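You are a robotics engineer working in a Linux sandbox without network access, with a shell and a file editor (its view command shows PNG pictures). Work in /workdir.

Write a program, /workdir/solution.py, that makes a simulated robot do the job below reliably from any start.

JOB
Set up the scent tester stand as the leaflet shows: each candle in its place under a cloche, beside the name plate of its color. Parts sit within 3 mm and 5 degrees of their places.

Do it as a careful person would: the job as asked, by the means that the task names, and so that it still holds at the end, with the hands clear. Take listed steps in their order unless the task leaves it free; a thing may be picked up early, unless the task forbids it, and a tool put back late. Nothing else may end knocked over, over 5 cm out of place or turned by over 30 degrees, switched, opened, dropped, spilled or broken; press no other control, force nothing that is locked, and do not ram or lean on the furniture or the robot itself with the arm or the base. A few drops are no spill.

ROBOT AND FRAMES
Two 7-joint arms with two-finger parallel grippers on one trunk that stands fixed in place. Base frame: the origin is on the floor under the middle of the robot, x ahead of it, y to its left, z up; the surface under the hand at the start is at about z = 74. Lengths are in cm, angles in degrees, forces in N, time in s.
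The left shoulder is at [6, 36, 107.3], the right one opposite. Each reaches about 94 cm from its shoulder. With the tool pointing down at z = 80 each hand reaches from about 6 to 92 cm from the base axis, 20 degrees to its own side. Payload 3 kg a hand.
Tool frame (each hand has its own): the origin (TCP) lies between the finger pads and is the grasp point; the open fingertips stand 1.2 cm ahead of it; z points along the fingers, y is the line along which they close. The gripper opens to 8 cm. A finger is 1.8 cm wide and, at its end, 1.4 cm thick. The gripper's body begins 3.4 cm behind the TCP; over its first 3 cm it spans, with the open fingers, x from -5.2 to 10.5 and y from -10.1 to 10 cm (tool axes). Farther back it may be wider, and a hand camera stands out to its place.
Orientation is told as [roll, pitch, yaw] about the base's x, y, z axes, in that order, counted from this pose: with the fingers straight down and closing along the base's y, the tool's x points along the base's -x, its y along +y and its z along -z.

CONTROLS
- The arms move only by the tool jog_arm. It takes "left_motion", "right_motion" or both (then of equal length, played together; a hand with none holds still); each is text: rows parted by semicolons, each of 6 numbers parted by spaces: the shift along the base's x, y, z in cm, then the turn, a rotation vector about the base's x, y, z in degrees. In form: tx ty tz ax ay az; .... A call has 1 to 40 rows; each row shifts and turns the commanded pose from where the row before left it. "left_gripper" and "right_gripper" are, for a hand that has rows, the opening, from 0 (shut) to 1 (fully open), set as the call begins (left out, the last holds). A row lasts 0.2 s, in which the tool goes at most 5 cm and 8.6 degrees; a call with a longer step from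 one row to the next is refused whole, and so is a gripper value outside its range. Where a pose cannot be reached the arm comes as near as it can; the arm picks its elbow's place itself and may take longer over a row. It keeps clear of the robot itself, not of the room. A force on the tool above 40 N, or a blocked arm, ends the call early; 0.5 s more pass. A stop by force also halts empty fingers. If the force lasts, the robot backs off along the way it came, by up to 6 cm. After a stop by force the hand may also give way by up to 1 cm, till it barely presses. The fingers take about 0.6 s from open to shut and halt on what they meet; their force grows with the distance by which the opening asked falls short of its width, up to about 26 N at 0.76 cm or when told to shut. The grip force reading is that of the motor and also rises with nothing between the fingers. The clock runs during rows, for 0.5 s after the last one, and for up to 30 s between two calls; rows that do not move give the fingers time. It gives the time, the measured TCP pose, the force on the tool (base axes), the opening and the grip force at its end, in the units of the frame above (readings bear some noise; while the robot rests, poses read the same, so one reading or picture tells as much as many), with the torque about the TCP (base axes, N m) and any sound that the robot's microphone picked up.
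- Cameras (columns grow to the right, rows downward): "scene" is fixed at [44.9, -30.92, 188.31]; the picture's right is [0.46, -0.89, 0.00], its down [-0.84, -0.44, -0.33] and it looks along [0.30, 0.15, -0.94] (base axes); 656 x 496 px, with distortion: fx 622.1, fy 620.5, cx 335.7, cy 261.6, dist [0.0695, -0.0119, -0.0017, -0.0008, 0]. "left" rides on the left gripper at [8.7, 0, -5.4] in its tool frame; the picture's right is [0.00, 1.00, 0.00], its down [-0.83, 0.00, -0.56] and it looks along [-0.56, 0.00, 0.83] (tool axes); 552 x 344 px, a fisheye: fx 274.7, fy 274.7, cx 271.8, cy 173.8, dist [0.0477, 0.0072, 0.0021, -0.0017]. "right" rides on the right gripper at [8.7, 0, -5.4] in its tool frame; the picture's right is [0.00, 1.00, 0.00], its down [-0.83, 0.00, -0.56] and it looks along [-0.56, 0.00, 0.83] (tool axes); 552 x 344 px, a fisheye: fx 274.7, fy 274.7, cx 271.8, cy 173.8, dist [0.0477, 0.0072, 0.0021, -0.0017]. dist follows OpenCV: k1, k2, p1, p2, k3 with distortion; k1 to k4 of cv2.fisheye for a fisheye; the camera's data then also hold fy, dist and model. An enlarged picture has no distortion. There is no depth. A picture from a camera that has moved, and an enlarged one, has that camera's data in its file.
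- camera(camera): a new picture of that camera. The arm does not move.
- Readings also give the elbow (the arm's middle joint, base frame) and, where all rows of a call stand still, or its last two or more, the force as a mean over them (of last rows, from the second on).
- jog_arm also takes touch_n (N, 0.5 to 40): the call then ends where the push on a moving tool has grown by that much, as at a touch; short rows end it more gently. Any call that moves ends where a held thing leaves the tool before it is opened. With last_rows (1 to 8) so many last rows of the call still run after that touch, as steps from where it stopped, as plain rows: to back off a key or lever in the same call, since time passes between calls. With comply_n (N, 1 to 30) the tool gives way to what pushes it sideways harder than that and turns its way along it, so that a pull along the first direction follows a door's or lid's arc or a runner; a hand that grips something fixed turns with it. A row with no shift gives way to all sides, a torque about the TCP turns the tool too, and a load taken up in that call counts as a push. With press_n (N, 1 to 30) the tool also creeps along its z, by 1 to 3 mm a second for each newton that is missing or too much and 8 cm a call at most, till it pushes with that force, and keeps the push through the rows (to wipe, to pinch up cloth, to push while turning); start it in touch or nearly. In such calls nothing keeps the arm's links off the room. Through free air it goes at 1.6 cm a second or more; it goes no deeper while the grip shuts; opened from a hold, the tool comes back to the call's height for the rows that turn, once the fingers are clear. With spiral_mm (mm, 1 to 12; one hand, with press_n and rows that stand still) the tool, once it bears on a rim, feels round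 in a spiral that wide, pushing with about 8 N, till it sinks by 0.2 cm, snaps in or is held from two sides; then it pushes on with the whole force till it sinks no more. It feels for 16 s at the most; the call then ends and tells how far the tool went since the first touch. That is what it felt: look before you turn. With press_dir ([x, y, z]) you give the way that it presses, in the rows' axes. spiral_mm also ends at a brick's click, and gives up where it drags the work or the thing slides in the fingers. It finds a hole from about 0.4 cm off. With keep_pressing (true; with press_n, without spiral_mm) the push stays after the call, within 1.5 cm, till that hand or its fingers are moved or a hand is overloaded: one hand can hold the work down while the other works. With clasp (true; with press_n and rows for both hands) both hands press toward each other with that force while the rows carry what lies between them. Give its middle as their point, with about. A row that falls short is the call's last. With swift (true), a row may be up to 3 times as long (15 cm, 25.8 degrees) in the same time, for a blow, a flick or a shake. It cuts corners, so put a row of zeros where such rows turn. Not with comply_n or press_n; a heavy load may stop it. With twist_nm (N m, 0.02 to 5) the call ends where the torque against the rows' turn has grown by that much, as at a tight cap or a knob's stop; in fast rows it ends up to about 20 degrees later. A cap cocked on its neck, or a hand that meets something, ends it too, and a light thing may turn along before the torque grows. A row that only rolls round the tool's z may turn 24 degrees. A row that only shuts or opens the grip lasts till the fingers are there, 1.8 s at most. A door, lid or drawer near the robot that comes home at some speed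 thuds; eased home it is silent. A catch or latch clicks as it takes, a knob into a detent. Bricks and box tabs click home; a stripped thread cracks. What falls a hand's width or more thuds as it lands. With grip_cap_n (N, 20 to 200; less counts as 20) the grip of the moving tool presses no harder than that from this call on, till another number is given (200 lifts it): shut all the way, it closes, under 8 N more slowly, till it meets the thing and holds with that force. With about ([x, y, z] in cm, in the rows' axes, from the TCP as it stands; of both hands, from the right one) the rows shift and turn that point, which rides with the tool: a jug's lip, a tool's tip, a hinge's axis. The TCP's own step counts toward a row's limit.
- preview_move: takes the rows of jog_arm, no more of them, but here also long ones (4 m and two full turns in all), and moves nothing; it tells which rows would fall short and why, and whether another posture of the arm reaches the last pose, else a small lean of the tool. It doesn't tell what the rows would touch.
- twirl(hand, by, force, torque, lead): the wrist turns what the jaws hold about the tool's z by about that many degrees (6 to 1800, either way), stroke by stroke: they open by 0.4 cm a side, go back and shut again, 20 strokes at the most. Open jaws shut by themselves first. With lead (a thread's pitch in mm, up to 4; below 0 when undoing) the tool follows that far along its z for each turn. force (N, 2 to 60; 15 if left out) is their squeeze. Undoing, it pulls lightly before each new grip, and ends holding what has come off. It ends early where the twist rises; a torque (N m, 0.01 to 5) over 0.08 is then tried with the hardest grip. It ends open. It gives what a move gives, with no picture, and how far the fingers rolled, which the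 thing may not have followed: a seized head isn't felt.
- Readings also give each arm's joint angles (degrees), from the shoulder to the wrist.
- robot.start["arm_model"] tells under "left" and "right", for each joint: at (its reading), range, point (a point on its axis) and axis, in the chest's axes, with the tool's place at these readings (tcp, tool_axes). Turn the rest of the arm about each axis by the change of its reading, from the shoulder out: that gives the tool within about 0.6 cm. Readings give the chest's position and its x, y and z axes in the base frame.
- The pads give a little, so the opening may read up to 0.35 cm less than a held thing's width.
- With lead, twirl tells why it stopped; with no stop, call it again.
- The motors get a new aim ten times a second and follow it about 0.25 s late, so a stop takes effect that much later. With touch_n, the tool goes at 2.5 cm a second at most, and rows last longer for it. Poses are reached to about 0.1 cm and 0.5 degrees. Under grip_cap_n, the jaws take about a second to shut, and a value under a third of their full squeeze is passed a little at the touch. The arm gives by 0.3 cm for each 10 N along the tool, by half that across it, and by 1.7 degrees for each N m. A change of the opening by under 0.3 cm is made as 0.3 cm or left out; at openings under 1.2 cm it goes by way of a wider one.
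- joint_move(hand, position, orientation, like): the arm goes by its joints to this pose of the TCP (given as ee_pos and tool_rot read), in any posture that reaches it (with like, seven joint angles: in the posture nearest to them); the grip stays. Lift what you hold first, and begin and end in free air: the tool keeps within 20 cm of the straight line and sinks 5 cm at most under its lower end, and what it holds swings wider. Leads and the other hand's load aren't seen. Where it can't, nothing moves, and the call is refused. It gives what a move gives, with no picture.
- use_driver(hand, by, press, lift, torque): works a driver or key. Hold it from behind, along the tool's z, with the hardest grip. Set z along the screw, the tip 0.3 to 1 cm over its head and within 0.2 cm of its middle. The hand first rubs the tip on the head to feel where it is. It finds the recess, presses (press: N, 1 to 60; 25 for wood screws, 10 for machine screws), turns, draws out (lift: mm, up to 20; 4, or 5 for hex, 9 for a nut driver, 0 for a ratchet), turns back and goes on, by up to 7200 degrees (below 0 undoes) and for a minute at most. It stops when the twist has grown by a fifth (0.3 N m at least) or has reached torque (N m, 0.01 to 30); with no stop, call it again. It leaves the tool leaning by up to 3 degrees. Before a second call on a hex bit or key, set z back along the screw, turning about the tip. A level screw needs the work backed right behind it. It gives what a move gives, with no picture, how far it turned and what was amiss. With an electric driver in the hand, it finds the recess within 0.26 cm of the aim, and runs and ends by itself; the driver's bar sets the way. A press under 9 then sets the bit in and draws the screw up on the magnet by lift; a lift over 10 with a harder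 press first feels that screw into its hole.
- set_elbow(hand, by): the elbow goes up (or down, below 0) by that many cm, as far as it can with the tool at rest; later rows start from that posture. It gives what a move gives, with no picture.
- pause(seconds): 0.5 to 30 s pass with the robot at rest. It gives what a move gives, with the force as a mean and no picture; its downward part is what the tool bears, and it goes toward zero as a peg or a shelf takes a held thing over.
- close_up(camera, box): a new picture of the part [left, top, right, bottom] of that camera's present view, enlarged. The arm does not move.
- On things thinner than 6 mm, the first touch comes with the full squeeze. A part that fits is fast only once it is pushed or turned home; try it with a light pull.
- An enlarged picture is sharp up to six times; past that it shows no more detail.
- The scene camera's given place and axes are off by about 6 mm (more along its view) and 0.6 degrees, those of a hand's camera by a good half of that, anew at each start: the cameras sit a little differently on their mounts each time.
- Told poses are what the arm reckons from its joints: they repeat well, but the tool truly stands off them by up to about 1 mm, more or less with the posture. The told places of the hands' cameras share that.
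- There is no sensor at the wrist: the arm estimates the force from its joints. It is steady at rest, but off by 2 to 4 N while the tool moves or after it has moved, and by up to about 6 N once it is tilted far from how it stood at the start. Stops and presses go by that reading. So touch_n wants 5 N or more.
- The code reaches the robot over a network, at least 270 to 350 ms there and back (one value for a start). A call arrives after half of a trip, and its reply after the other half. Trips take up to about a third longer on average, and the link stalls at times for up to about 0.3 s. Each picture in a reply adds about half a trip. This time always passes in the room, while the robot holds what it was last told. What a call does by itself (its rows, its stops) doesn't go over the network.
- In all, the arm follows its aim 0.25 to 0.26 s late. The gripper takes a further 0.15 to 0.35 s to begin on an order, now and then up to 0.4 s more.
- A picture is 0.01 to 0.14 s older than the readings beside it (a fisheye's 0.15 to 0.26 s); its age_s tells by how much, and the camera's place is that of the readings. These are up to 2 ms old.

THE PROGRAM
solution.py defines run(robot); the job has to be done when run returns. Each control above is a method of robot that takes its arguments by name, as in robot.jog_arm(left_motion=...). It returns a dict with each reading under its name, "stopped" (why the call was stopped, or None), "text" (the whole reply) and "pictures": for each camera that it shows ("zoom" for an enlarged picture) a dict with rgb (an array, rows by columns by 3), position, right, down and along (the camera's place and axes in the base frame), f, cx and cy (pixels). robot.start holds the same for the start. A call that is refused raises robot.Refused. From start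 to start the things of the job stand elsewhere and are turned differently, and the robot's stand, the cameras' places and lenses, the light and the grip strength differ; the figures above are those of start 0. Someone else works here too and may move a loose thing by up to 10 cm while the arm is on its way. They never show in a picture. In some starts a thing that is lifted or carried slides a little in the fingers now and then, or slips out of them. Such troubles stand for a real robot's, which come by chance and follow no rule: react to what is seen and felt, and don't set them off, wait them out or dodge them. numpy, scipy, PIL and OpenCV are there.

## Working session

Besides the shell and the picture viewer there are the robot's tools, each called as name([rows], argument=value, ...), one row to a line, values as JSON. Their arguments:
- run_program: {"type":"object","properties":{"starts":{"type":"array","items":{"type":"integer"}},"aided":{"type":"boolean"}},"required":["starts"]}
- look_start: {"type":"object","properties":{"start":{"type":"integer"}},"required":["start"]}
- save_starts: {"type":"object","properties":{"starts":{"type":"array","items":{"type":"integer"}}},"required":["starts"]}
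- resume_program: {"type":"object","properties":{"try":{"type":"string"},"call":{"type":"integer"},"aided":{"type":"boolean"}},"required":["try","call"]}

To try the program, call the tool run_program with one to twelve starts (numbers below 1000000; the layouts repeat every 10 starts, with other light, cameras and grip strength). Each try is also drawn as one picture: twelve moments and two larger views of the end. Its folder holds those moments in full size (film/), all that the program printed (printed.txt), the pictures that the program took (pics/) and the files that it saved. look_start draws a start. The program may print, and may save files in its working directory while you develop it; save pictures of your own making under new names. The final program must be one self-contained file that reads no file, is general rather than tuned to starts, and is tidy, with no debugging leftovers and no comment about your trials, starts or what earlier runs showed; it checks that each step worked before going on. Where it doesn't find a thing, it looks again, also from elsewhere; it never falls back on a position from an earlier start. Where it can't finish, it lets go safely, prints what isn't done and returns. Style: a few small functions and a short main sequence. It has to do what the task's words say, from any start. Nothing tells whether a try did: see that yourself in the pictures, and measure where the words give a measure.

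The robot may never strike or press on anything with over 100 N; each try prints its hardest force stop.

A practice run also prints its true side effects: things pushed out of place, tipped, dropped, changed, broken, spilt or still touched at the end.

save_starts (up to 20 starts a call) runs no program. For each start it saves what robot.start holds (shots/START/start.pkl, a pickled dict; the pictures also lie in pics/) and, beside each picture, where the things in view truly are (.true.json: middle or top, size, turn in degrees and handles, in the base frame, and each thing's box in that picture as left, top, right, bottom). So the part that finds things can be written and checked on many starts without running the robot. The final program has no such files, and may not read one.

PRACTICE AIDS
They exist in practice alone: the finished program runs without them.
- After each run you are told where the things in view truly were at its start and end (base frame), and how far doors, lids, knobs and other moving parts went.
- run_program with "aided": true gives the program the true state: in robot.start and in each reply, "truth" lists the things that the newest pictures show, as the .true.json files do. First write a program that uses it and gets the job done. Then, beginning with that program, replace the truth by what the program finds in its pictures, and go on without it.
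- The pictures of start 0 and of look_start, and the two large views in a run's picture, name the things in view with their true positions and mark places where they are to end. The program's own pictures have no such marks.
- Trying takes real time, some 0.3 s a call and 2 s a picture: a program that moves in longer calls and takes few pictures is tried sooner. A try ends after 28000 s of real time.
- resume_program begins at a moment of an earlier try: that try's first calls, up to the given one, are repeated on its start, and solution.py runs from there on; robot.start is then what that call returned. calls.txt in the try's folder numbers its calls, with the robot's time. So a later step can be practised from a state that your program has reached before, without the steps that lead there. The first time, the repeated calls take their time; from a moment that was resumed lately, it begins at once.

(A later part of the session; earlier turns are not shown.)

```bash
cd /workdir && cat src/a_geo.py src/b_fit.py
```

```text
"""Sets up the scent tester stand with two arms and their hand cameras. Lengths in cm, angles in degrees."""
from collections import namedtuple
from contextlib import contextmanager, suppress
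from functools import lru_cache
from itertools import islice, product

import cv2
import numpy as np
from scipy.spatial.transform import Rotation

# ---------------------------------------------------------------- poses

HANDS = ("left", "right")
UP = np.array([0.0, 0.0, 1.0])
DOWN = np.diag([-1.0, 1.0, -1.0])  # the tool's axes with its fingers straight down


def rot(axes, angles):
    return Rotation.from_euler(axes, angles, degrees=True).as_matrix()


def pose(place=(0, 0, 0), axes=np.eye(3)):
    T = np.eye(4)
    T[:3, :3], T[:3, 3] = axes, place
    return T


def flat(x, y, z, yaw=0.0):
    return pose((x, y, z), rot("z", yaw))


def twist(step):
    """The pose for a shift and a rotation vector."""
    return pose(step[:3], Rotation.from_rotvec(step[3:], degrees=True).as_matrix())


def shifted(T, by):
    return pose(T[:3, 3] + by, T[:3, :3])


def above(T, height):
    return shifted(T, height * UP)


def about(point, axis, angle):
    return pose(point) @ pose(axes=rot(axis, angle)) @ pose(-np.array(point))


def between(A, B):
    """Shift and rotation vector, in base axes, that take pose A to pose B."""
    return np.r_[B[:3, 3] - A[:3, 3], Rotation.from_matrix(B[:3, :3] @ A[:3, :3].T).as_rotvec(degrees=True)]


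def moved(T, step):
    return pose(T[:3, 3] + step[:3], twist(step)[:3, :3] @ T[:3, :3])


def apply(T, points):
    return np.asarray(points) @ T[:3, :3].T + T[:3, 3]


def yaw_of(T):
    return np.degrees(np.arctan2(T[1, 0], T[0, 0]))


def norm(v):
    return np.linalg.norm(v, axis=-1)


def unit(v):
    return v / (norm(v)[..., None] + 1e-12)


inv = np.linalg.inv

# ---------------------------------------------------------------- the kit
# A part's origin is the middle of its foot; seen from the stand's front, x runs right, y back and z up.
# A solid is a row: middle, half sizes, 1 if it is an upright cylinder.


def block(x, y, z):
    lo, hi = np.transpose([x, y, z])
    return np.r_[(lo + hi) / 2, (hi - lo) / 2, 0]


def drum(radius, z):
    return np.r_[0, 0, np.mean(z), radius, radius, (z[1] - z[0]) / 2, 1]


def loop(points):
    return list(zip(points, np.roll(points, -1, axis=0)))


def oblong(x, y, z, dx, dy):
    return np.array([(x + a * dx / 2, y + b * dy / 2, z) for a, b in ((-1, -1), (1, -1), (1, 1), (-1, 1))])


def ring(x, y, z, radius, n=20):
    a = np.arange(n) * 2 * np.pi / n
    radius *= 1 + (np.pi / n) ** 2 / 3
    return np.c_[x + radius * np.cos(a), y + radius * np.sin(a), np.full(n, z)]


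def prism(outline, by):
    outline = np.array(outline, float)
    return loop(outline) + loop(outline + by) + list(zip(outline, outline + by))


def lathe(profile):
    """Points and normals of the surface that a profile of (radius, height) sweeps about z."""
    (r, z), (dr, dz) = ((profile[1:] + profile[:-1]) / 2).T, unit(np.diff(profile, axis=0)).T
    out = unit(ring(0, 0, 0, 1, 72))[:, None]
    return [(a[:, None] * out + b[:, None] * UP).reshape(-1, 3) for a, b in ((r, z), (dz, -dr))]


def arc(z, radius, rise, first, last):
    a = np.radians(np.linspace(first, last, 28))
    return np.c_[radius * np.cos(a), z + rise * np.sin(a)]


class Shape:
    """Solids, which hide things and are kept clear of, and edges and round faces, which are fitted to pictures."""

    def __init__(self, solids, lines=(), profile=(), piece=1.2, faint=0.05):
        self.solids, self.faint = np.array(solids), faint
        self.skin = lathe(np.reshape(profile, (-1, 2)))
        self.pieces = []
        for a, b in lines:
            cuts = np.linspace(a, b, int(np.ceil(norm(b - a) / piece)) + 1)
            self.pieces += zip(cuts[:-1], cuts[1:])
        self.pieces = np.reshape(self.pieces, (-1, 2, 3))


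def slab(dx, dy, dz, marks=(), piece=1.2):
    lines = prism(oblong(0, 0, 0, dx, dy), (0, 0, dz)) + [line for mark in marks for line in loop(mark)]
    return Shape([block((-dx / 2, dx / 2), (-dy / 2, dy / 2), (0, dz))], lines, piece=piece)


def pot(radius, height, rings):
    lines = [line for r, z in [(radius, 0), (radius, height), *rings] for line in loop(ring(0, 0, z, r))]
    return Shape([drum(radius, (0, height))], lines, np.linspace((radius, 0), (radius, height), 8))


GROOVE = np.array([12.0, 2.2, 0.5])  # where the right side's foot stands in the base
WELL = np.array([0.0, -8.6, 0.6])  # where the cup stands in the base
LEDGE = (0, -10.1, 1.6)  # where the base has room for the header to wait
STEPS = ((0, -5.0, 4.0), (0, 1.72, 8.8))  # where the tiers lie on a side
NOTCH = (0, 6.6, 14.9)  # where the header's foot is on a side
SLOT = np.array([2.8, 0, 0.4])  # where the right plate stands in a tier
DISH = np.array([8.3, 0, 0.6])  # where the right candle stands in a tier

SIDE_OUTLINE = [(-8, 0), (-8, 4), (-6.07, 4), (-6.07, 5.4), (-3.95, 5.4), (-3.95, 4), (-1.44, 4), (-1.44, 8.8),
                (0.67, 8.8), (0.67, 10.2), (2.78, 10.2), (2.78, 8.8), (5.1, 8.8), (5.1, 18), (6.2, 18),
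                (6.2, 16.3), (7, 16.3), (7, 18), (8, 18), (8, 0)]
HEADER_OUTLINE = [(-13.5, 4.6), (-13.5, 0), (-12.5, 0), (-12.5, 1.4), (-11.5, 1.4), (-11.5, 0), (11.5, 0), (11.5, 1.4),
                  (12.5, 1.4), (12.5, 0), (13.5, 0), (13.5, 4.6)]
LABEL = [(-2, 1.95), (2, 1.95), (2, 3.4), (-2, 3.4)]
SHAPES = {
    "base": slab(28, 22.4, 1.6, [oblong(x, GROOVE[1], 1.6, 1, 16.1) for x in (-12, 12)]
                 + [ring(0, WELL[1], 1.6, 1.9)], piece=2.0),
    "side": Shape([block((-0.45, 0.45), y, (0, z)) for y, z in (
        ((-8, 8), 4), ((-6.07, -3.95), 5.4), ((-1.44, 8), 8.8), ((0.67, 2.78), 10.2), ((5.1, 8), 16.3),
        ((5.1, 6.2), 18), ((7, 8), 18))], prism([(-0.45, y, z) for y, z in SIDE_OUTLINE], (0.9, 0, 0))),
    "tier": slab(27, 5.8, 1.2, [mark for s in (-1, 1) for mark in (
        oblong(12 * s, 0, 1.2, 1, 2.3), oblong(SLOT[0] * s, 0, 1.2, 4.5, 0.44), ring(DISH[0] * s, 0, 1.2, 2, 16))]),
    "header": Shape(slab(27, 0.6, 4.6).solids, prism([(x, -0.3, z) for x, z in HEADER_OUTLINE], (0, 0.6, 0))),
    "plate": slab(4.4, 0.3, 4, [np.insert(LABEL, 1, y, axis=1) for y in (-0.15, 0.15)], piece=0.7),
    "candle": pot(1.9, 2.4, [(1.83, 2.4), (1.9, 0.72), (1.9, 1.92)]),
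    "cup": pot(1.8, 3, [(1.53, 3)]),
    "cloche": Shape([drum(2.45, (0, 3.8)), drum(2, (3.8, 4.4)), drum(1.3, (4.4, 4.85)), drum(0.77, (4.85, 6.55))],
                    loop(ring(0, 0, 0, 2.3, 24)),
                    np.r_[np.linspace((2.41, 0), (2.41, 2.8), 9), arc(3.08, 2.41, 1.72, 0, 80),
                          arc(5.85, 0.76, 0.76, -55, 90)], faint=0.03),
    "side rack": slab(10, 18, 1.4),
    "plate rack": slab(12.6, 7.6, 1.2),
    "header rack": slab(28.4, 3.2, 1.6),
    "table": Shape([block((-99, 99), (-99, 99), (-9, 0))]),
}
LYING = {  # how these lie once they have fallen over, with their top toward +y; the cloche rests on its knob
    "plate": pose((0, -2, 0.15), rot("x", -90)), "candle": pose((0, -1.2, 1.9), rot("x", -90)),
    "cloche": pose((0, -2.87, 3.55), rot("x", -118))}


def lies(T):
    return T[2, 2] < 0.7


def upended(kind, T):
    return kind == "plate" and lies(T) and abs(T[2, 1]) < 0.7


def posture(kind, T):
    if upended(kind, T):
        return "plate on its side" if abs(T[2, 0]) > -T[2, 2] else "plate on its head"
    return f"lying {kind}" if lies(T) else kind


def resting(kind, T):
    """How a part that is at some pose can rest on the table with little turning."""
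    if upended(kind, T):
        quarters = round(np.degrees(np.arctan2(-T[2, 0], T[2, 2])) / 90)
        return above(about((0, 0, 2), "y", 90 * quarters), 0.2 * (quarters % 2))
    return LYING[kind] if lies(T) else np.eye(4)


class Part:
    def __init__(self, kind, T=None, colour=None, shape=None):
        self.kind, self.T, self.colour = kind, T, colour
        self.shape = shape or SHAPES[kind]
        self.name = f"{colour} {kind}" if colour else kind
        self.round = kind in ("candle", "cloche", "cup")
        self.clear = kind == "cloche"
        self.route = []  # where it was last lifted from, and where it was bound
        self.seat = self.supports = None  # once it is in place: where it belongs, and on what
        self.care = 1  # how much it costs a hand to come near it

    def points(self, T=None):
        return apply(self.T if T is None else T, np.r_[self.shape.pieces[:, 0], self.shape.skin[0][::41]])


class Solids:
    """The solids of some parts, as they stand."""

    def __init__(self, parts):
        rows = [(apply(p.T, s[:3]), p.T[:3, :3], s[3:6], s[6], p.care) for p in parts for s in p.shape.solids]
        self.middle, self.axes, self.half, self.round, self.care = (np.array(column) for column in zip(*rows))

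    def local(self, points):
        return (np.reshape(points, (1, -1, 3)) - self.middle[:, None]) @ self.axes

    def distances(self, points):
        """Signed distance from each solid to each point."""
        p = self.local(points)
        q = np.abs(p) - self.half[:, None]
        drums = self.round > 0
        q[drums, :, 0] = np.hypot(p[drums, :, 0], p[drums, :, 1]) - self.half[drums, :1]
        q[drums, :, 1] = -99
        return norm(np.maximum(q, 0)) + np.minimum(q.max(-1), 0)

    def distance(self, points):
        return self.distances(points).min(0)

    def room(self, balls):
        """The room between each solid and some balls."""
        return (self.distances(balls[:, :3]) - balls[:, 3]).min(1)

    def hide(self, eye, points, shrink=0.03):
        """Which points lie behind a solid, seen from the eye."""
        start = self.local(eye)
        ray = self.local(points) - start + 1e-9
        half = self.half[:, None] - shrink
        a, b = (-half - start) / ray, (half - start) / ray
        enter, leave = np.minimum(a, b).max(-1), np.maximum(a, b).min(-1)
        square, lead = (ray[..., :2] ** 2).sum(-1), -(ray * start)[..., :2].sum(-1)
        root = np.sqrt(np.maximum(lead ** 2 - square * ((start[..., :2] ** 2).sum(-1) - half[..., 0] ** 2), 0))
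        drums = self.round[:, None] > 0
        enter = np.where(drums, np.maximum(enter, (lead - root) / square), enter)
        leave = np.where(drums, np.minimum(leave, (lead + root) / square), leave)
        return ((0 < enter) & (enter < leave) & (enter < 1)).any(0)


# ---------------------------------------------------------------- fitting the kit's edges to pictures

PEAKS = 6  # edges kept for each piece
BLUR = 0.05  # how far off an edge a piece may lie and still count


class View:
    """A picture, the pose T of its camera, and the hands that may hide things in it."""

    def __init__(self, hand, picture, mount=np.eye(4), screens=()):
        self.hand, self.lens, self.screens = hand, picture, list(screens)
        self.told = pose(picture["position"], np.transpose([picture[k] for k in ("right", "down", "along")]))
        self.T = self.told @ mount
        self.image = cv2.GaussianBlur(picture["rgb"].astype(np.float32), (0, 0), 0.8)

    def project(self, points):
        lens, p = self.lens, apply(inv(self.T), points)
        if lens.get("model") == "fisheye":
            r = norm(p[..., :2]) + 1e-9
            t = np.arctan2(r, p[..., 2])
            scale = t * np.polyval([*lens["dist"][::-1], 1], np.minimum(t * t, 1.7)) / r
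        else:
            scale = 1 / np.maximum(p[..., 2], 1e-3)
        return p[..., :2] * scale[..., None] * [lens["f"], lens.get("fy", lens["f"])] + [lens["cx"], lens["cy"]]

    def holds(self, pixels, margin=3):
        return ((pixels > margin) & (pixels < np.array(self.image.shape[1::-1]) - 1 - margin)).all(-1)

    def sample(self, pixels, image=None):
        image = self.image if image is None else image
        rows = np.clip(pixels, -9, 9999).astype(np.float32).reshape(len(pixels), -1, 2)
        values = cv2.remap(image, rows, None, cv2.INTER_LINEAR, borderMode=cv2.BORDER_REPLICATE)
        return values.reshape(pixels.shape[:-1] + image.shape[2:])


def outline(part, eye):
    """Short pieces of a part's edges, and of its round faces where they turn away from the eye."""
    points, normals = part.shape.skin
    rays = unit(points - apply(inv(part.T), eye))
    grazing = np.flatnonzero(np.abs((rays * normals).sum(-1)) < 0.06)
    grazing = grazing[np.unique(np.round(points[grazing] / 0.5), axis=0, return_index=True)[1]]
    along = 0.2 * np.cross(normals[grazing], rays[grazing])
    return apply(part.T, np.r_[part.shape.pieces, np.stack([points[grazing] - along, points[grazing] + along], 1)])


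def insight(view, part, solids):
    """How firmly the edges that a view would show fix a part's place, as a matrix."""
    eye = view.T[:3, 3]
    pieces = outline(part, eye)
    middle = pieces.mean(1)
    shown = view.holds(view.project(middle)) & ~solids.hide(eye, middle)
    across = np.cross(pieces[:, 1] - pieces[:, 0], unit(middle - eye))[shown]
    return across.T @ unit(across)


def find_edges(view, part, solids, reach):
    """For each piece in sight: its middle, the direction across it, and the offsets and strengths of edges near it."""
    pieces = outline(part, view.T[:3, 3])
    ends = view.project(pieces)
    shown = view.holds(ends).all(-1) & (norm(ends[:, 1] - ends[:, 0]) > 1.5)
    shown[shown] = ~solids.hide(view.T[:3, 3], pieces[shown].mean(1))
    if not shown.any():
        return np.zeros((0, 3)), np.zeros((0, 3)), np.zeros((0, PEAKS)), np.zeros((0, PEAKS))
    pieces, middle = pieces[shown], pieces[shown].mean(1)
    line = view.project(np.linspace(pieces[:, 0], pieces[:, 1], 9, axis=1)[:, 1:-1])
    normal = unit(line[:, -1] - line[:, 0]) @ [[0, 1], [-1, 0]]
    nudged = view.project(middle[:, None] + 0.01 * np.eye(3)) - view.project(middle)[:, None]
    slope = (nudged * normal[:, None]).sum(-1)
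    scale = 100 * norm(slope)[:, None]
    width = int(reach * np.median(scale)) + PEAKS
    steps = np.arange(-width, width + 1.0)
    profile = view.sample(line[:, :, None] + steps[:, None] * normal[:, None, None]).mean(1)
    change = norm((profile[:, 2:] - profile[:, :-2]) / (profile[:, 2:] + profile[:, :-2] + 30))
    before, here, after = change[:, :-2], change[:, 1:-1], change[:, 2:]
    offset = (steps[2:-2] + (after - before) / (2 * np.maximum(2 * here - before - after, 1e-9))) / scale
    strength = (here > before) * (here >= after) * here ** 2 / (here ** 2 + part.shape.faint ** 2)
    best = np.argsort(-strength / (1 + (offset / reach) ** 2), axis=1)[:, :PEAKS]
    sharp = BLUR / (0.7 * BLUR + 0.35 / scale)
    offset, strength = np.take_along_axis(offset, best, 1), np.take_along_axis(strength, best, 1)
    return middle, sharp * unit(slope), sharp * offset, strength


def best_step(J, offset, strength, so_far, reach, starts):
    """The step that brings most pieces onto edges, by narrowing robust least squares from several starts."""
    steps = np.random.default_rng(0).normal(size=(starts, J.shape[1])) * np.linspace(0, 1.5, starts)[:, None]
    for width in np.geomspace(max(reach / 5, BLUR), BLUR, 10):
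        miss = offset - (steps @ J.T)[..., None]
        belief = strength * np.exp(-0.5 * np.minimum(miss / width, 9) ** 2)
        support = belief.sum(-1)
        weight = belief / (support[..., None] + 0.3) / width ** 2
        A = (J.T * weight.sum(-1)[:, None]) @ J + np.eye(J.shape[1])
        steps = np.linalg.solve(A, ((weight * offset).sum(-1) @ J - so_far)[..., None])[..., 0]
    best = np.argmax(np.log(support + 0.3).sum(-1) - 0.5 * norm(steps + so_far) ** 2)
    return steps[best], np.minimum(support[best], 1)


def fit(freedoms, parts, views, others=(), reach=1.0):
    """Moves parts and cameras till the parts' edges lie on those in the views. Gives the share that does, by part.

    A freedom is (things, spread) for things that each move alike in their own axes, or (things, spread, pivot)
    for things that move as one. The spread says how far each shift and turn may be expected to go.
    """
    so_far = np.zeros(6 * len(freedoms))
    for reach, starts in ((reach, 100), (min(reach, 0.4), 1), (0.2, 1)):
        rows, owners = [], []
        for view in views:
            solids = Solids([part for part in parts if not part.clear] + [*others, *view.screens])
            for part in parts:
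                middle, across, offset, strength = find_edges(view, part, solids, reach)
                J = np.zeros((len(middle), len(freedoms), 6))
                for k, (things, spread, *pivot) in enumerate(freedoms):
                    for thing in {part, view} & set(things):
                        T = pivot[0] if pivot else thing.T
                        turn = np.radians(np.cross(middle - T[:3, 3], across))
                        J[:, k] = np.c_[across @ T[:3, :3], turn @ T[:3, :3]] * spread * (1 if thing is part else -1)
                rows.append((J.reshape(len(J), len(so_far)), offset, strength))
                owners += [part] * len(J)
        if not owners:
            return dict.fromkeys(parts, 0.0)
        step, support = best_step(*map(np.concatenate, zip(*rows)), so_far, reach, starts)
        so_far += step
        for (things, spread, *pivot), u in zip(freedoms, step.reshape(-1, 6)):
            for thing in things:
                T = pivot[0] if pivot else thing.T
                thing.T = T @ twist(u * spread) @ inv(T) @ thing.T
    owned = {part: support[[owner is part for owner in owners]] for part in parts}
    return {part: values.sum() / (len(values) + 4) for part, values in owned.items()}
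```

```bash
cd /workdir && cat src/c_search.py src/d_arm.py; cat build.py devlog.py st.py lg.py
```

```text
# ---------------------------------------------------------------- searching the table

CELL = 0.4
GRID = np.stack(np.meshgrid(np.arange(53, 98, CELL), np.arange(-85, 65, CELL), [0.0], indexing="ij"), -1)[:, :, 0]
TINTS = {  # log of red to green, of blue to green and of green, each against the table's grey
    "base": (0.3, -0.25, -0.6), "tier": (0.2, -0.35, 0.42), "header": (-0.07, -0.1, -0.95),
    "purple": (0.28, 0.42, -0.1), "green": (-0.3, -0.54, 0.15), "yellow": (0.18, -0.95, 0.4), "pink": (0.43, 0.04, 0.1)}
FOOT = {"side": 0.5, "header": 0.6, "plate": 0.6}  # how high these stand in their racks
LEVELS = {  # the heights at which these show their colour; other things are found by their outline
    "base": [1.5], "tier": [1.1], "candle": [2.3], "header": [2.6, 4.6], "plate": [1.4, 4.3], "lying plate": [0.25]}
YAWS = {"base": range(0, 180, 4), "tier": range(-90, 90, 3), "side": (-96, -90, -84), "header": range(-108, -71, 6),
        "plate": range(-120, -59, 15), "lying plate": range(0, 90, 10), "lying candle": range(0, 360, 20),
        "lying cloche": range(0, 360, 20)}
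ALIKE = {"base": (0, 180), "lying plate": (0, 90, 180, 270)}  # turns that only a close fit tells apart


def in_sight(view, points):
    pixels = view.project(points)
    return pixels, view.holds(pixels) & ~Solids(view.screens).hide(view.T[:3, 3], points).reshape(points.shape[:-1])


def likeness(view, tint, table, shade=0.4):
    """For each pixel, how near its colour is to a tint."""
    logs = np.log(view.image + 4)
    pixels, shown = in_sight(view, GRID[::3, ::3] + table * UP)
    samples = view.sample(pixels, logs)[shown]
    grey = samples[np.argsort(np.abs(samples[:, 0] - samples[:, 2]))[:len(samples) // 2]]
    miss = (logs - np.median(grey, 0)) @ [[1, 0, 0], [-1, -1, 1], [0, 1, 0]] - tint
    return np.exp(-0.5 * norm(miss / [0.1, 0.07 + 0.2 * abs(tint[1]), shade]) ** 2).astype(np.float32)


def jitters(count, shift, turn):
    """Random moves of a plate about its middle; the first is none."""
    steps = np.random.default_rng(0).normal(size=(count, 6)) * np.repeat([shift, turn], 3)
    return [np.eye(4)] + [pose(2 * UP) @ twist(step) @ pose(-2 * UP) for step in steps[1:]]


class Paint:
    """Where some views show a plate's colour, leaving out what is hidden or is the candle of that colour."""
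    SPOTS = np.array([(x, 0, z, 1) for x in np.linspace(-1.8, 1.8, 5) for z in (0.4, 1, 1.6, 3.7)]  # x, y, z, weight
                     + [(x, 0, z, -0.6) for x in (-1.5, 0, 1.5) for z in (-0.6, 2.7, 4.6)]
                     + [(x, 0, z, -0.6) for x in (-2.8, 2.8) for z in (0.5, 2, 3.5)])

    def __init__(self, colour, views, others, level):
        self.sights = [(view, likeness(view, TINTS[colour], level, shade=0.9)) for view in views]
        self.solids, self.twins = Solids(others), [Solids([part]) for part in others if part.colour == colour]

    def votes(self, points):
        """For each point, how much of the colour the views show there, and how many views show the point."""
        total, count = 0, len(self.sights) * (self.solids.distance(points) < -0.2).reshape(points.shape[:-1])
        for view, image in self.sights:
            eye, (pixels, shown) = view.T[:3, 3], in_sight(view, points)
            for solids, ends in [(self.solids, points)] + [(twin, 2 * points - eye) for twin in self.twins]:
                shown &= ~solids.hide(eye, ends).reshape(shown.shape)
            total, count = total + view.sample(pixels, image) * shown, count + shown
        return np.array([total, count])

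    def scores(self, poses, votes=None):
        """How well a plate at each of some poses has its colour where it should, and not on its label or round it."""
        spots = self.SPOTS[:, :3] @ poses[:, :3, :3].transpose(0, 2, 1) + poses[:, None, :3, 3]
        total, count = (votes or self.votes)(spots)
        return total @ self.SPOTS[:, 3] / (count @ (self.SPOTS[:, 3] > 0) + 20)

    def tumbled(self, places):
        """The likeliest poses of a plate that has come to rest in any way, at any of some places."""
        total, count = self.votes(places)
        best = places.reshape(-1, 3)[np.argsort(-total / (count + 1), axis=None)[:25]]
        middle = best[(norm(best - best[:, None]) < 2.5).sum(1).argmax()]
        cube = self.votes(middle + (np.indices((41, 41, 41)).transpose(1, 2, 3, 0) - 20) / 4)

        def votes(points):
            i, j, k = np.clip(np.rint((points - middle) * 4).astype(int) + 20, 0, 40).transpose(2, 0, 1)
            return cube[:, i, j, k]

        poses = pose(middle - 2 * UP) @ jitters(30000, 1, 150)
        for kept, shift, turn in ((600, 0.4, 15), (200, 0.2, 8), (60, 0.1, 4)):
            tried = poses[np.argsort(-self.scores(poses, votes))[:kept], None] @ jitters(50, shift, turn)
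            poses = tried[range(kept), self.scores(tried.reshape(-1, 4, 4), votes).reshape(kept, -1).argmax(1)]
        found = []
        for T in poses[np.argsort(-self.scores(poses, votes))]:
            if all(T[:3, 2] @ other[:3, 2] < 0.95 or abs(T[:3, 1] @ other[:3, 1]) < 0.95 for other in found):
                found.append(T if T[0, 1] > T[2, 1] else T @ flat(0, 0, 0, 180))  # its back is down or away
        return [T @ about((0, 0, 2), "y", turn) for T in found[:4] for turn in (0, 180)]


def colour_scores(model, views, level, yaws):
    """For each yaw and place, how well a part's colour fills its body and stays out of its surroundings."""
    images = [likeness(view, TINTS[model.colour or model.kind], level) for view in views]
    steps = np.arange(-45, 46) * CELL
    patch = np.stack(np.meshgrid(steps, steps, [0.0], indexing="ij"), -1)[:, :, 0]
    scores, heights = np.zeros((len(yaws), *GRID.shape[:2])), LEVELS[posture(model.kind, model.T)]
    for height in heights:
        sights = [in_sight(view, GRID + (level + height) * UP) for view in views]
        votes = sum(view.sample(pixels, image) * shown for view, image, (pixels, shown) in zip(views, images, sights))
        votes = votes / (sum(shown for _, shown in sights) + 0.3)
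        for score, yaw in zip(scores, yaws):
            body = Solids([Part(model.kind, flat(0, 0, -height, yaw) @ model.T)])
            away = body.distance(patch).reshape(patch.shape[:2])
            inside, around = away < 0.2, (away > 0.5) & (away < 1.7)
            score += cv2.filter2D(votes, -1, inside / inside.sum() - around / around.sum(), borderType=0)
    return scores / len(heights)


def edge_scores(model, views, level, yaws, area):
    """For each yaw and each place in an area, how well the pictures' edges run along a part's outline."""
    scores, counts = np.zeros((2, len(yaws), *GRID.shape[:2]))
    for view in views:
        dy, dx = np.gradient(np.log(view.image + 15), axis=(0, 1))
        xx, xy, yy = (cv2.GaussianBlur(a.sum(-1), (0, 0), 0.8) for a in (dx * dx, dx * dy, dy * dy))
        grain = np.dstack([yy - xx, -2 * xy]) / (xx + yy + model.shape.faint ** 2)[..., None]
        shown = in_sight(view, GRID + (level + 3) * UP)[1] & area
        for (k, yaw), i, j in product(enumerate(yaws), *(range(0, size, 20) for size in area.shape)):
            tile = np.s_[i:i + 20, j:j + 20]
            if shown[tile].any():
                middle = GRID[tile].mean((0, 1))
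                pieces = outline(Part(model.kind, flat(*middle[:2], level, yaw) @ model.T), view.T[:3, 3])
                run = np.diff(view.project(pieces), axis=1)[:, 0]
                angle, weight = 2 * np.arctan2(run[:, 1], run[:, 0]), shown[tile] * norm(run).sum()
                found = view.sample(view.project(GRID[tile][:, :, None] - middle + pieces.mean(1)), grain)
                scores[k][tile] += weight * (found * np.c_[np.cos(angle), np.sin(angle)]).sum(-1).mean(-1)
                counts[k][tile] += weight
    return scores / (counts + 30)


def region(near):
    """The places on the grid that are near a point, or all."""
    return norm((GRID - near)[..., :2]) < 14 if near is not None else np.ones(GRID.shape[:2], bool)


def search(model, views, level, others, near=None):
    """The likeliest poses, with scores, of a part that rests like the model on the others at some level."""
    under, over = (Solids(others).distance(GRID + (level + z) * UP).reshape(GRID.shape[:2]) for z in (-0.3, 1.5))
    area = (under < 0) & (over > 1.3) & region(near)
    name, hits = posture(model.kind, model.T), []
    yaws = YAWS.get(name, [-90])
    if name in LEVELS:
        scores = area * colour_scores(model, views, level, yaws)
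    else:
        scores = area * edge_scores(model, views, level, yaws, area)
    for _ in range(2):
        k, i, j = np.unravel_index(scores.argmax(), scores.shape)
        if scores.max() > 0.15:
            hits += [(flat(*GRID[i, j, :2], level, yaws[k] + turn) @ model.T, scores.max())
                     for turn in ALIKE.get(name, [0])]
        scores[:, norm(GRID - GRID[i, j]) < 3] = 0
    return hits


# ---------------------------------------------------------------- the arms

SHOULDER = {"left": np.array([6, 36, 107.3]), "right": np.array([6, -36, 107.3])}
UPPER_ARM, FOREARM, SPAN = 32.66, 39.28, 71.6
CAMERA = np.array([8.7, 0, -5.4])  # in the tool's axes
GAZE = np.array([-0.42, 0, 0.907])  # the middle of the camera's view that the fingers leave free


def aimed(place, yaw=0.0, pitch=0.0):
    """A tool pose that points down, or by the pitch away from its camera's side."""
    return pose(place, rot("yz", (-pitch, yaw)) @ DOWN)


def bearing(T):
    """A tool pose as place, lean and yaw, in which it can be blended with another without winding up the wrist."""
    x, y, z, w = Rotation.from_matrix(T[:3, :3] @ DOWN).as_quat(canonical=True)
    yaw = 2 * np.degrees(np.arctan2(z, w))
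    return np.r_[T[:3, 3], Rotation.from_matrix(rot("z", -yaw) @ T[:3, :3] @ DOWN).as_rotvec(degrees=True)[:2], yaw]


def borne(b):
    return pose(b[:3], rot("z", b[5]) @ twist([0, 0, 0, *b[3:5], 0])[:3, :3] @ DOWN)


def blend(A, B, shares):
    return [borne(bearing(A) * (1 - share) + bearing(B) * share) for share in shares]


def spaced(stops, pace, ease=False):
    """Poses that lead from the first of some stops through the others, at most pace cm apart."""
    marks = np.array([bearing(T) for T in stops])
    way = np.abs(np.diff(marks, axis=0))
    at = np.r_[0, np.cumsum(np.maximum(norm(way[:, :3]) / pace, (norm(way[:, 3:5]) + way[:, 5]) / min(8, 4 * pace)))]
    shares = np.linspace(0, 1, int(at[-1] * (1.6 if ease else 1)) + 2)[1:]
    shares = np.sin(shares * np.pi / 2) ** 2 if ease else shares
    return [borne(b) for b in np.transpose([np.interp(shares * at[-1], at, column) for column in marks.T])]


def joints(hand, T):
    """Elbow, wrist centre and the direction from it to the tool's axis, for a raised elbow."""
    z = T[:3, 2]
    forearm = unit(T[:3, 3] - 20.7 * z - SHOULDER[hand])
    for _ in range(3):
        out = unit(forearm - (forearm @ z) * z)
        wrist = T[:3, 3] - 20.7 * z - 8.8 * out
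        length, line = norm(wrist - SHOULDER[hand]), unit(wrist - SHOULDER[hand])
        along = min((length ** 2 + UPPER_ARM ** 2 - FOREARM ** 2) / (2 * length), UPPER_ARM)
        elbow = SHOULDER[hand] + along * line + np.sqrt(UPPER_ARM ** 2 - along ** 2) * unit(UP - line[2] * line)
        forearm = unit(wrist - elbow)
    return elbow, wrist, out


def wrist_turn(hand, T):
    ahead = joints(hand, T)[1] - SHOULDER[hand]
    return abs(bearing(T)[5] - np.degrees(np.arctan2(ahead[1], ahead[0])))


def reaches(hand, T, spare=0.3):
    elbow, wrist, out = joints(hand, T)
    forearm = unit(wrist - elbow)
    return (28 < norm(wrist - SHOULDER[hand]) < SPAN - spare and wrist[0] > 30 and forearm @ T[:3, 2] < 0.95
            and T[:3, 2] @ unit(UP - forearm[2] * forearm) < -0.15 and wrist_turn(hand, T) < 145)


def drawn_in(hand, T):
    """The pose, brought nearer to the shoulder if it is out of reach."""
    for _ in range(4):
        line = joints(hand, T)[1] - SHOULDER[hand]
        T = shifted(T, -max(norm(line) - SPAN, 0) * unit(line * [1, 1, 0]))
    return T


@lru_cache(None)
def gripper(gap):
    """The left hand's shape for an opening, and balls (x, y, z, radius) that fill it."""
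    fingers = [block((-0.9, 0.9), sorted(side * (gap / 2 + np.array(y))), z) for side in (-1, 1) for y, z in (
        ((0, 1.45), (-0.7, 1.2)), ((1, 2.1), (-1.6, -0.7)), ((1.2, 2.7), (-3.4, -1.6)))]
    body = [block((-2.3, 2.3), (-10.2, 10.2), (-10.5, -3.4)), block((-5.3, -2.3), (-1.9, 1.9), (-8, -4.1)),
            block((7, 11.3), (-1.5, 1.5), (-8.2, -4.5)), block((2.3, 7), (-1, 1), (-9.5, -7))]
    balls = [(*box[:3] + spot, r) for boxes, r in ((fingers, 0.3), (body, 0.9)) for box in boxes for spot in product(
        *(np.linspace(r - half, half - r, int(np.ceil((half - r) / r)) + 1) for half in box[3:6]))]
    balls += [(0, 0, z, 4.7) for z in (-13, -17, -21)] + [(0, 7, -13, 2.8), (0, -8, -10, 2.2)]
    return Shape(fingers + body + [drum(4.7, (-26, -10.5))]), np.array(balls)


def arm_balls(hand, T, gap):
    """Balls that fill a hand and its arm; the right one mirrors the left."""
    (elbow, wrist, out), side = joints(hand, T), np.sign(SHOULDER[hand][1])
    fork, back = side * np.cross(T[:3, 2], out), unit(elbow - wrist)
    links = [wrist + a * back + b * fork for a in (0, 6, 12, 18) for b in (0, 7.8)] + [wrist + 4.4 * out]
    links += [*np.linspace(wrist + 22 * back, elbow, 4), *np.linspace(elbow, SHOULDER[hand], 5)]
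    balls = gripper(round(gap, 1))[1]
    return np.r_[np.c_[apply(T, balls[:, :3] * [1, side, 1]), balls[:, 3]], np.c_[links, np.full(len(links), 5.4)]]


def apart(balls, others):
    return (norm(balls[:, None, :3] - others[:, :3]) - balls[:, 3:] - others[:, 3]).min()


class Arms:
    def __init__(self, robot):
        self.robot, self.readings = robot, robot.start
        self.mount = {hand: np.eye(4) for hand in HANDS}  # from a camera's told pose to its true one
        self.lens = {hand: View(hand, robot.start["pictures"][hand]) for hand in HANDS}
        self.seat = {hand: inv(self.tool(hand)) @ self.lens[hand].told for hand in HANDS}

    def tool(self, hand):
        return pose(self.readings[f"{hand}_ee_pos"], rot("xyz", self.readings[f"{hand}_tool_rot"]) @ DOWN)

    def gap(self, hand):
        return self.readings[f"{hand}_finger_gap"]

    def squeezes(self, hand):
        return self.readings[f"{hand}_gripper_force"] > 5

    def part(self, hand, T=None):
        return Part("hand", self.tool(hand) if T is None else T, shape=gripper(round(max(self.gap(hand), 0), 1))[0])

    def lens_at(self, hand, T):
        """A hand's view, without a new picture, for its tool at a pose."""
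        self.lens[hand].T = T @ self.seat[hand] @ self.mount[hand]
        return self.lens[hand]

    def follow(self, hand, poses, gap=None, **options):
        """Takes the tool through the poses, one a row. Tells whether it got to the last without a stop."""
        if gap is not None:
            options[f"{hand}_gripper"] = float(np.clip(gap / 8, 0, 1))
        poses = [self.tool(hand), *poses]
        rows = [" ".join(f"{v:.4f}" for v in between(A, B)) for A, B in zip(poses, poses[1:])]
        for k in range(0, len(rows), 40):
            self.readings = self.robot.jog_arm(**{f"{hand}_motion": ";".join(rows[k:k + 40])}, **options)
            if self.readings["stopped"]:
                return False
        miss = between(self.tool(hand), poses[-1])
        return norm(miss[:3]) < 0.6 and norm(miss[3:]) < 3

    def glide(self, hand, *legs, pace=3.0, **options):
        """Goes along some legs, each a pose or a list of poses, and comes to rest after each."""
        poses = [self.tool(hand)]
        for leg in legs:
            poses += spaced([poses[-1], *np.reshape(leg, (-1, 4, 4))], pace, ease=True)
        return self.follow(hand, [drawn_in(hand, T) for T in poses[1:]], **options)

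    def set_gap(self, hand, gap):
        self.follow(hand, [self.tool(hand)] * 7, gap)

    def shut(self, hand):
        self.follow(hand, [self.tool(hand)], 0)

    def look(self, hand, at=None):
        """A picture from a hand, enlarged round some points if they are given."""
        screens = [self.part(each) for each in HANDS]
        if at is None:
            return View(hand, self.robot.camera(camera=hand)["pictures"][hand], self.mount[hand], screens)
        lens = self.lens_at(hand, self.tool(hand))
        pixels, size = lens.project(at), np.array(lens.image.shape[1::-1])
        low, high = np.clip(pixels.min(0) - 20, 0, size - 60), np.clip(pixels.max(0) + 20, 60, size)
        reply = self.robot.close_up(camera=hand, box=[int(v) for v in (*low, *high)])
        return View(hand, reply["pictures"]["zoom"], self.mount[hand], screens)
"""build.py [final] | [stop=N] [resume=RUNDIR:STEP]  (STEP = number of steps done)"""
import sys,glob,pickle,base64
a=dict(x.split('=') for x in sys.argv[1:] if '=' in x)
s=''.join(open(f).read() for f in sorted(glob.glob('/workdir/src/*.py')))
if 'final' not in sys.argv:
    s+=open('/workdir/devlog.py').read()+f"_STOP={a.get('stop',999)}\n"
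    if 'resume' in a:
        r,k=a['resume'].split(':'); d=glob.glob(f'/workdir/runs/{r}*')[0]; ck=pickle.load(open(d+'/dev.pkl','rb'))['ck'][:int(k)]
        s+=f"_RESUME=_pk.loads(_b64.b64decode({base64.b64encode(pickle.dumps(ck))!r}))\n"; print(d,'call',ck[-1]['n'])
    else: s+="_RESUME=None\n"
    if 'extra' in a: s+=open(a['extra']).read()
open('/workdir/solution.py','w').write(s); compile(s,'s','exec')


# ======================= DEV ONLY
import pickle as _pk, time as _tm, base64 as _b64, traceback as _tb
np.set_printoptions(precision=2, suppress=True, linewidth=200)
_print = print; _LOG = open('log.txt', 'w', buffering=1)
def print(*a):
    _print(*a, file=_LOG)
    if _D.loud and not str(a[0]).startswith((' ', 'add', 'plan', '===', 'table', 'checkp')): _print(*a)
class _D: all = False; loud = True; n = 0; truth = []; ck = []; fits = []; depth = 0; step = 0; bench = None
def _tp(T): return np.r_[T[:3, 3], Rotation.from_matrix(T[:3, :3]).as_euler('xyz', degrees=True)]
class _Robot:
    def __init__(s, r):
        s.r = r; s.start = r.start; s.Refused = r.Refused
        if _RESUME:
            _D.n = _RESUME[-1]['n']; a, b = s.camera(camera='left'), s.camera(camera='right')
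            s.start = {**r.start, **b, 'pictures': {**a['pictures'], **b['pictures']}}
    def __getattr__(s, k):
        def f(**a):
            out = getattr(s.r, k)(**a); _D.n += 1
            for p in out.get('pictures', {}).values(): p['call'] = _D.n
            if out.get('truth'): _D.truth = out['truth']
            if k == 'jog_arm' and _D.verbose:
                h = 'left' if 'left_motion' in a else 'right'
                if a.get('touch_n') or a.get(h + '_gripper') == 0 or _D.all: print(f'    #{_D.n} jog {h[0]}', out[h + '_ee_pos'], 'F', out[h + '_contact_force'], 'gap', out[h + '_finger_gap'], out[h + '_gripper_force'])
            if out.get('stopped'):
                h = 'left' if 'left_motion' in a else 'right'
                print(f'   #{_D.n} STOP', str(out['stopped'])[:90], out[h + '_ee_pos'], out[h + '_contact_force'])
            snd = [l for l in out.get('text', '').split('\n') if 'sound' in l.lower() or 'heard' in l.lower()]
            if snd: print(f'   #{_D.n} SOUND', snd)
            return out
        return f
def _vs_truth(part):
    things = _D.truth['things'] if isinstance(_D.truth, dict) else _D.truth
    key = {'side': 'stepped', 'header': 'header'}.get(part.kind, part.kind)
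    ts = [t for t in things if key in t['name'] and (not part.colour or part.colour in t['name'])]
    if not ts: return ''
    c = apply(part.T, [0, 0, ts[0]['size'][2] / 2]); t = min(ts, key=lambda t: norm(c - t['centre']))
    if norm(c - t['centre']) > 15: return ''
    return f" dT={c - t['centre']} dyaw={0 if part.round else (yaw_of(part.T) - t['yaw'] + 90) % 180 - 90:.1f} tilt={t['tilt']}"
def _lite(p): return (p.kind, p.colour, p.T.copy(), p.shape.solids if p.kind == 'hand' else None)
_fit = fit
def fit(freedoms, parts, views, others=(), reach=1.0):
    rec = dict(n=_D.n, parts=[_lite(p) for p in parts], others=[_lite(p) for p in others], reach=reach,
               views=[(v.hand, {k: x for k, x in v.lens.items() if k != 'rgb'}, v.T.copy(), [_lite(p) for p in v.screens]) for v in views],
               freedoms=[([('p', parts.index(t)) if t in parts else ('v', views.index(t)) for t in f[0] if t in parts or t in views], *[np.array(x) for x in f[1:]]) for f in freedoms])
    out = _fit(freedoms, parts, views, others, reach)
    rec.update(after=[p.T.copy() for p in parts], vafter=[v.T.copy() for v in views], share=[out[p] for p in parts]); _D.fits.append(rec)
    return out
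def _wrap(owner, name, after=None, before=None):
    f = getattr(owner, name) if owner else globals()[name]
    def g(*a, **k):
        c = before(*a, **k) if before else None
        r = f(*a, **k)
        if after: after(r, c, *a, **k)
        return r
    setattr(owner, name, g) if owner else globals().__setitem__(name, g)
def _log_measure(r, T0, b, part, hand, *a, **k):
    print(f'  #{_D.n} f{len(_D.fits) - 1} measure {part.name} at {_tp(part.T)} moved {between(T0, part.T)} sh', ' '.join(f'{v:.2f}' for v in r.values()), f'gap {b.gap(hand)}' + _vs_truth(part))
def _log_refit(r, T0, b, part, views, *a, **k):
    if len(views) < 3: print(f'  #{_D.n} f{len(_D.fits) - 1} refit {part.name} at {_tp(part.T)} moved {between(T0, part.T)[[0, 1, 5]]} sh {r:.2f}' + _vs_truth(part))
    else: _D.last = getattr(_D, 'last', []) + [round(float(r), 2)]
def _log_add(r, c, b, part, views):
    print(f'add {part.name} {_tp(part.T)} {_D.last} nv={len(views)}' + _vs_truth(part)); _D.last = []
def _log_plan(r, t0, b, part, ways, end, *a, **k):
    start = part.T
    if r: print(f'plan {part.name} ->{end[:3, 3]}', r and f'{r.hand} cost {r.cost:.2f} {tuple(round(float(x), 2) for x in r.hold[:6])} tool0 {bearing(start @ r.start @ r.grip)} tool1 {bearing(end @ r.end @ r.grip)}', f'{_tm.process_time() - t0:.1f}s')
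def _log_error(r, c, part, goal, *a):
    if _D.verbose: print(f'      err {r} {between(goal, part.T)}')
_D.verbose = True
def _log_follow(r, c, b, hand, poses, *a, **k):
    if not r and not b.readings['stopped']: print(f'   #{_D.n} MISS {hand} {between(b.tool(hand), poses[-1])} to {bearing(poses[-1])} q {b.readings[hand + "_joint angles"]}', repr(b.readings.get('text', ''))[:300])
_wrap(Arms, 'follow', _log_follow)
_wrap(Bench, 'measure', _log_measure, lambda b, part, *a, **k: part.T.copy())
_wrap(Bench, 'refit', _log_refit, lambda b, part, *a, **k: part.T.copy())
_wrap(Bench, 'add', _log_add)
_wrap(Bench, 'find_again', lambda r, c, b, part: (print(f'  #{_D.n} FOUND {part.name} {_tp(part.T)} {getattr(_D, "last", 0)}' + _vs_truth(part)), setattr(_D, 'last', [])))
_wrap(Bench, 'calibrate', lambda r, c, b, *a: print('table', round(b.table, 2), [_tp(m) for m in b.mount.values()]))
_wrap(None, 'plan_move', _log_plan, lambda *a, **k: _tm.process_time())
_wrap(None, 'near', _log_error)
_wrap(Bench, 'travel', lambda r, c, b, hand, T, *a, **k: print(f'     #{_D.n} q {hand[0]} {np.round(b.readings[hand + "_joint angles"])} at {bearing(T).round()}') if _D.verbose else None)
_wrap(Bench, 'low_way', lambda r, t0, b, hand, T, load: print(f'   way {load.name} foot z', np.round([P[2, 3] - b.tool(hand)[2, 3] + load.T[2, 3] - b.table for P in r[1][::3] + [T]]).astype(int), f'{_tm.process_time() - t0:.1f}s'), lambda *a: _tm.process_time())
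_wrap(Bench, 'unwind', lambda r, c, b, hand: print(f'  #{_D.n} UNWIND {hand} {c} -> {b.readings[hand + "_joint angles"]}'), lambda b, hand: b.readings[hand + "_joint angles"])
_wrap(Bench, 'viewpoint', lambda r, c, b, hand, part, place, *a: print(f'  view {part.name} {hand} eye {(apply(r, CAMERA) - place[:3, 3]).round()} {bearing(r).round()}'))
_wrap(None, 'ease_out', lambda *a: setattr(_D, 'all', False), lambda *a: setattr(_D, 'all', True))
_wrap(None, 'plan_push', lambda r, c, b, part: print('plan push', r and (r[0], bearing(r[1]), r[2][:3, 3])))
def _log_look(r, c, b, parts):
    for p in parts: print(f'  #{_D.n} f{len(_D.fits) - len(parts) + parts.index(p)} look {p.name} off {_tp(inv(p.seat()) @ p.T)} sh {r[p]:.2f}' + _vs_truth(p))
_wrap(Bench, 'look_over', _log_look)
_wrap(None, 'plan_nudge', lambda r, c, b, part, seat: print('Nudge', part.name, r and (r[0], bearing(r[1]), r[2][:3, 3])))
def _save():
    _pk.dump(dict(ck=_D.ck, fits=_D.fits), open('dev.pkl', 'wb'))
def _state(b): return dict(parts=[_lite(p)[:3] for p in b.parts], stand=[b.parts.index(p) for p in b.stand], mount=dict(b.mount), table=b.table, n=_D.n)
def _top(owner, name):
    f = getattr(owner, name) if owner else globals()[name]
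    def g(b, *a, **k):
        if _D.depth: return f(b, *a, **k)
        i = _D.step; _D.step += 1
        if _RESUME and i < len(_RESUME):
            if i == 0:
                s = _RESUME[-1]; b.parts = [Part(kd, T, c) for kd, c, T in s['parts']]; b.stand = [b.parts[0]]; b.mount = s['mount']; b.table = s['table']
            b.stand[:] = [b.parts[j] for j in _RESUME[i]['stand']]; _D.ck.append(_RESUME[i])
            if name == 'install': p = b.stand[-1]; p.seat, p.supports, p.care = a[1], a[2], 3 if p.kind == 'plate' else 1
            return b.stand[-1]
        if i >= _STOP: raise SystemExit
        _D.depth += 1
        print(f'=== step {i} {name} {getattr(a[0], "name", a) if a else ""} call {_D.n} t={b.readings["t"]:.0f} cpu={_tm.process_time():.0f}')
        try: r = f(b, *a, **k)
        finally: _D.depth -= 1
        _D.ck.append(_state(b))
        return r
    setattr(owner, name, g) if owner else globals().__setitem__(name, g)
for _o, _n in ((Bench, 'survey'), (None, 'slide_base'), (None, 'put_aside'), (None, 'install'), (None, 'inspect')): _top(_o, _n)
def _judge(robot):
    t = robot.camera(camera='scene').get('truth')
    if not t: return
    t = t['things'] if isinstance(t, dict) else t
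    b = [x for x in t if 'base' in x['name']][0]; B = flat(*b['centre'][:2], b['centre'][2] - .8, b['yaw']); out = []
    if abs((b['yaw'] + 90 + 180) % 360 - 180) > 90: B = B @ flat(0, 0, 0, 180)
    G = {'stepped': [(s * 12, 2.2, 9.5) for s in (-1, 1)], 'tier': [(0, -2.8, 5.1), (0, 3.92, 9.9)], 'header': [(0, 8.8, 17.7)], 'cup': [(0, -8.6, 2.1)]}
    P = {'green': (1, -2.8, 4.5), 'purple': (-1, -2.8, 4.5), 'pink': (1, 3.92, 9.3), 'yellow': (-1, 3.92, 9.3)}
    G['cloche'] = [(8.3 * x, y, z + 1.2 + 3.25) for x, y, z in P.values()]
    for c, (x, y, z) in P.items(): G[c + ' name'] = [(2.8 * x, y, z + 2.4)]; G[c + ' tester'] = [(8.3 * x, y, z + 1.8)]
    for x in t:
        for k, g in G.items():
            if k in x['name']:
                e = apply(inv(B), x['centre']) - np.array(g); e = e[norm(e).argmin()]; out.append((round(float(norm(e)), 2), k, x['tilt']))
    print('END worst', sorted(out)[::-1][:3], len(out), 'tilt', max(o[2] for o in out))
_run = run
def run(robot):
    try: _run(_Robot(robot)); _judge(robot)
    except SystemExit: pass
    except Exception: print(_tb.format_exc()[-700:])
    finally: _save(); print('checkpoints', [c['n'] for c in _D.ck], f'cpu={_tm.process_time():.0f}')
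"""library: state(run,k) -> bench with the parts of checkpoint k; why(b,part,T)"""
from fv import *
def state(r,k=-1):
    s=dev(r)['ck'][k]; b=Bench(type('R',(),{'start':pickle.load(open('/workdir/shots/0/start.pkl','rb'))}))
    b.parts=[Part(kd,T.copy(),c) for kd,c,T in s['parts']]; b.stand=[b.parts[j] for j in s['stand']]; b.table=s['table']; return b
def why(b,part,T,hands=HANDS,holds=None,pitches=(0,10,-10,18,-18,25,-25,30,35),without=()):
    others=b.around(part,*without)+[Part(part.kind,T)]; S=Solids(others); own=[p for p in others for _ in p.shape.solids]
    for hand,hold,pitch in product(hands,holds or HOLDS[part.kind],pitches):
        height = hold.tips + 1.2 * np.cos(np.radians(pitch)) + 0.9 * abs(np.sin(np.radians(pitch)))
        grip, gap = aimed((hold.x, hold.y, height), hold.yaw, pitch), max(hold.width + 0.8, 2); res=[]
        for turn in turns(part):
            P0=T@turn@grip
            if not reaches(hand,P0,.1): continue
            w=[]
            for i,P in enumerate([above(P0,d) for d in (0,1.5,4,8,12)]):
                B=arm_balls(hand,drawn_in(hand,P),gap); D=S.distances(B[:,:3])-B[:,3]; k,j=np.unravel_index(D.argmin(),D.shape)
                w.append((round(float(D.min()),2),own[k].name,i,apply(inv(P),B[j,:3]).round(1).tolist(),round(float(bearing(P0)[5]))))
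            res.append(min(w))
        if res: print(hand,hold.yaw,hold.tips,pitch,sorted(res)[::-1][:2])
import sys,re
# condensed log: lg.py RUN start [from-regex]
run=sys.argv[1]
for s in sys.argv[2].split(','):
    print('#####',s); L=open(f'runs/{run}_start{s}/log.txt').read().split('\n'); out=[]; on=len(sys.argv)<4; lastplan=None; n=0
    for l in L:
        if not on and re.search(sys.argv[3],l): on=True
        if not on: continue
        if l.startswith('plan ') and not l.startswith('plan push'): lastplan=l; n+=1; continue
        keep=re.search(r'Trying|FOUND|SKIP|plan push|=== step|Nudge|END|not finished|Traceback|Error',l) or ('STOP' in l and 'as much as was asked' not in l)
        if not keep: continue
        if lastplan and not 'FOUND' in l or (lastplan and 'FOUND' in l):
            m=re.match(r'plan (.*?) ->(\[.*?\]) (\w+) cost (\S+) (\(.*?\)) tool0 \[(.*?)\] tool1 \[(.*?)\]',lastplan)
            f=lambda t:' '.join(str(round(float(x))) for x in t.strip('[]').split())
            out.append(f'   P{n} ->{f(m[2])} {m[3][0]} c{m[4]} {m[5].replace(" ","")} t0 {f(m[6])} t1 {f(m[7])}'); lastplan=None; n=0
        if 'FOUND' in l:
            m=re.match(r'\s*(#\d+) FOUND (.*?) \[(.*?)\] (\[.*?\]|0)(.*)',l); l=f'  {m[1]} F {m[2]} '+' '.join(f'{float(x):.0f}' for x in m[3].split())+re.sub(r'\s+',' ',m[5])
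        l=l.replace('Trying again: ','! ').replace('stopped in row','row')
        if 'plan push' in l: l='   push '+re.sub(r'array|\s+|\.\d+','',l[9:])
        out.append(l[:150])
    print('\n'.join(out))
```

```bash
cd /workdir && python lg.py 049 285 'step 2[0-9]' | tail -32; python lg.py 049 284 'step 1[0-9]' | tail -50; cat fv.py | head -40
```

```text
##### 285

##### 284

"""fv.py RUN fitindex... : draws fits (after); library: loadfit(run,i)"""
from dv import *
def rundir(r): return sorted(glob.glob(f'/workdir/runs/{r}*'))[0]
_C={}
def dev(r):
    if r not in _C: _C[r]=pickle.load(open(rundir(r)+'/dev.pkl','rb'))
    return _C[r]
def unl(p): return Part(p[0],p[2].copy(),p[1],Shape(p[3]) if p[3] is not None else None)
def picfile(r,call):
    calls=[int(l.split()[0]) for l in open(rundir(r)+'/calls.txt') if l.split()[0].isdigit() and l.split()[-1] in ('camera','close_up')]
    fs=sorted(glob.glob(rundir(r)+'/pics/*.png'),key=lambda f:int(f.split('/')[-1].split('_')[0]))
    return fs[calls.index(call)-len(calls)]
def loadfit(r,i,after=True):
    f=dev(r)['fits'][i]; V=[]
    for k,(h,lens,T,scr) in enumerate(f['views']):
        fn=picfile(r,lens['call'])
        v=View(h,dict(lens,rgb=cv2.imread(fn)[:,:,::-1].copy()),screens=[unl(p) for p in scr]); v.T=(f['vafter'][k] if after else T).copy(); V.append(v)
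    P=[unl(p) for p in f['parts']]
    if after:
        for p,T in zip(P,f['after']): p.T=T.copy()
    fr=[([P[j] if t=='p' else V[j] for t,j in x[0]],*x[1:]) for x in f['freedoms']]
    return fr,P,V,[unl(p) for p in f['others']],f['reach']
def crop(v,P,O,size=520,margin=25,gain=1.4):
    px=v.project(P[0].points()); H,W=v.image.shape[:2]
    lo=np.clip(px.min(0)-margin,0,[W-40,H-40]).astype(int); hi=np.clip(px.max(0)+margin,lo+40,[W,H]).astype(int)
    k=max(1,int(size*1.0/max(hi-lo)+.5)); im=draw(v,P,O,k,gain,[*lo,*hi]); s=size/max(im.shape[:2])
    im=cv2.resize(im,None,fx=s,fy=s,interpolation=cv2.INTER_AREA); out=np.zeros((size,size,3),np.uint8); out[:im.shape[0],:im.shape[1]]=im[:size,:size]; return out
if __name__=='__main__':
    ims=[]
    for i in sys.argv[2:]:
        fr,P,V,O,_=loadfit(sys.argv[1],int(i))
        ims+=[crop(v,P,O) for v in V]
    vt.sheet(ims,min(len(ims),3 if len(ims)!=4 else 2),'/workdir/tmp/a.png')
```

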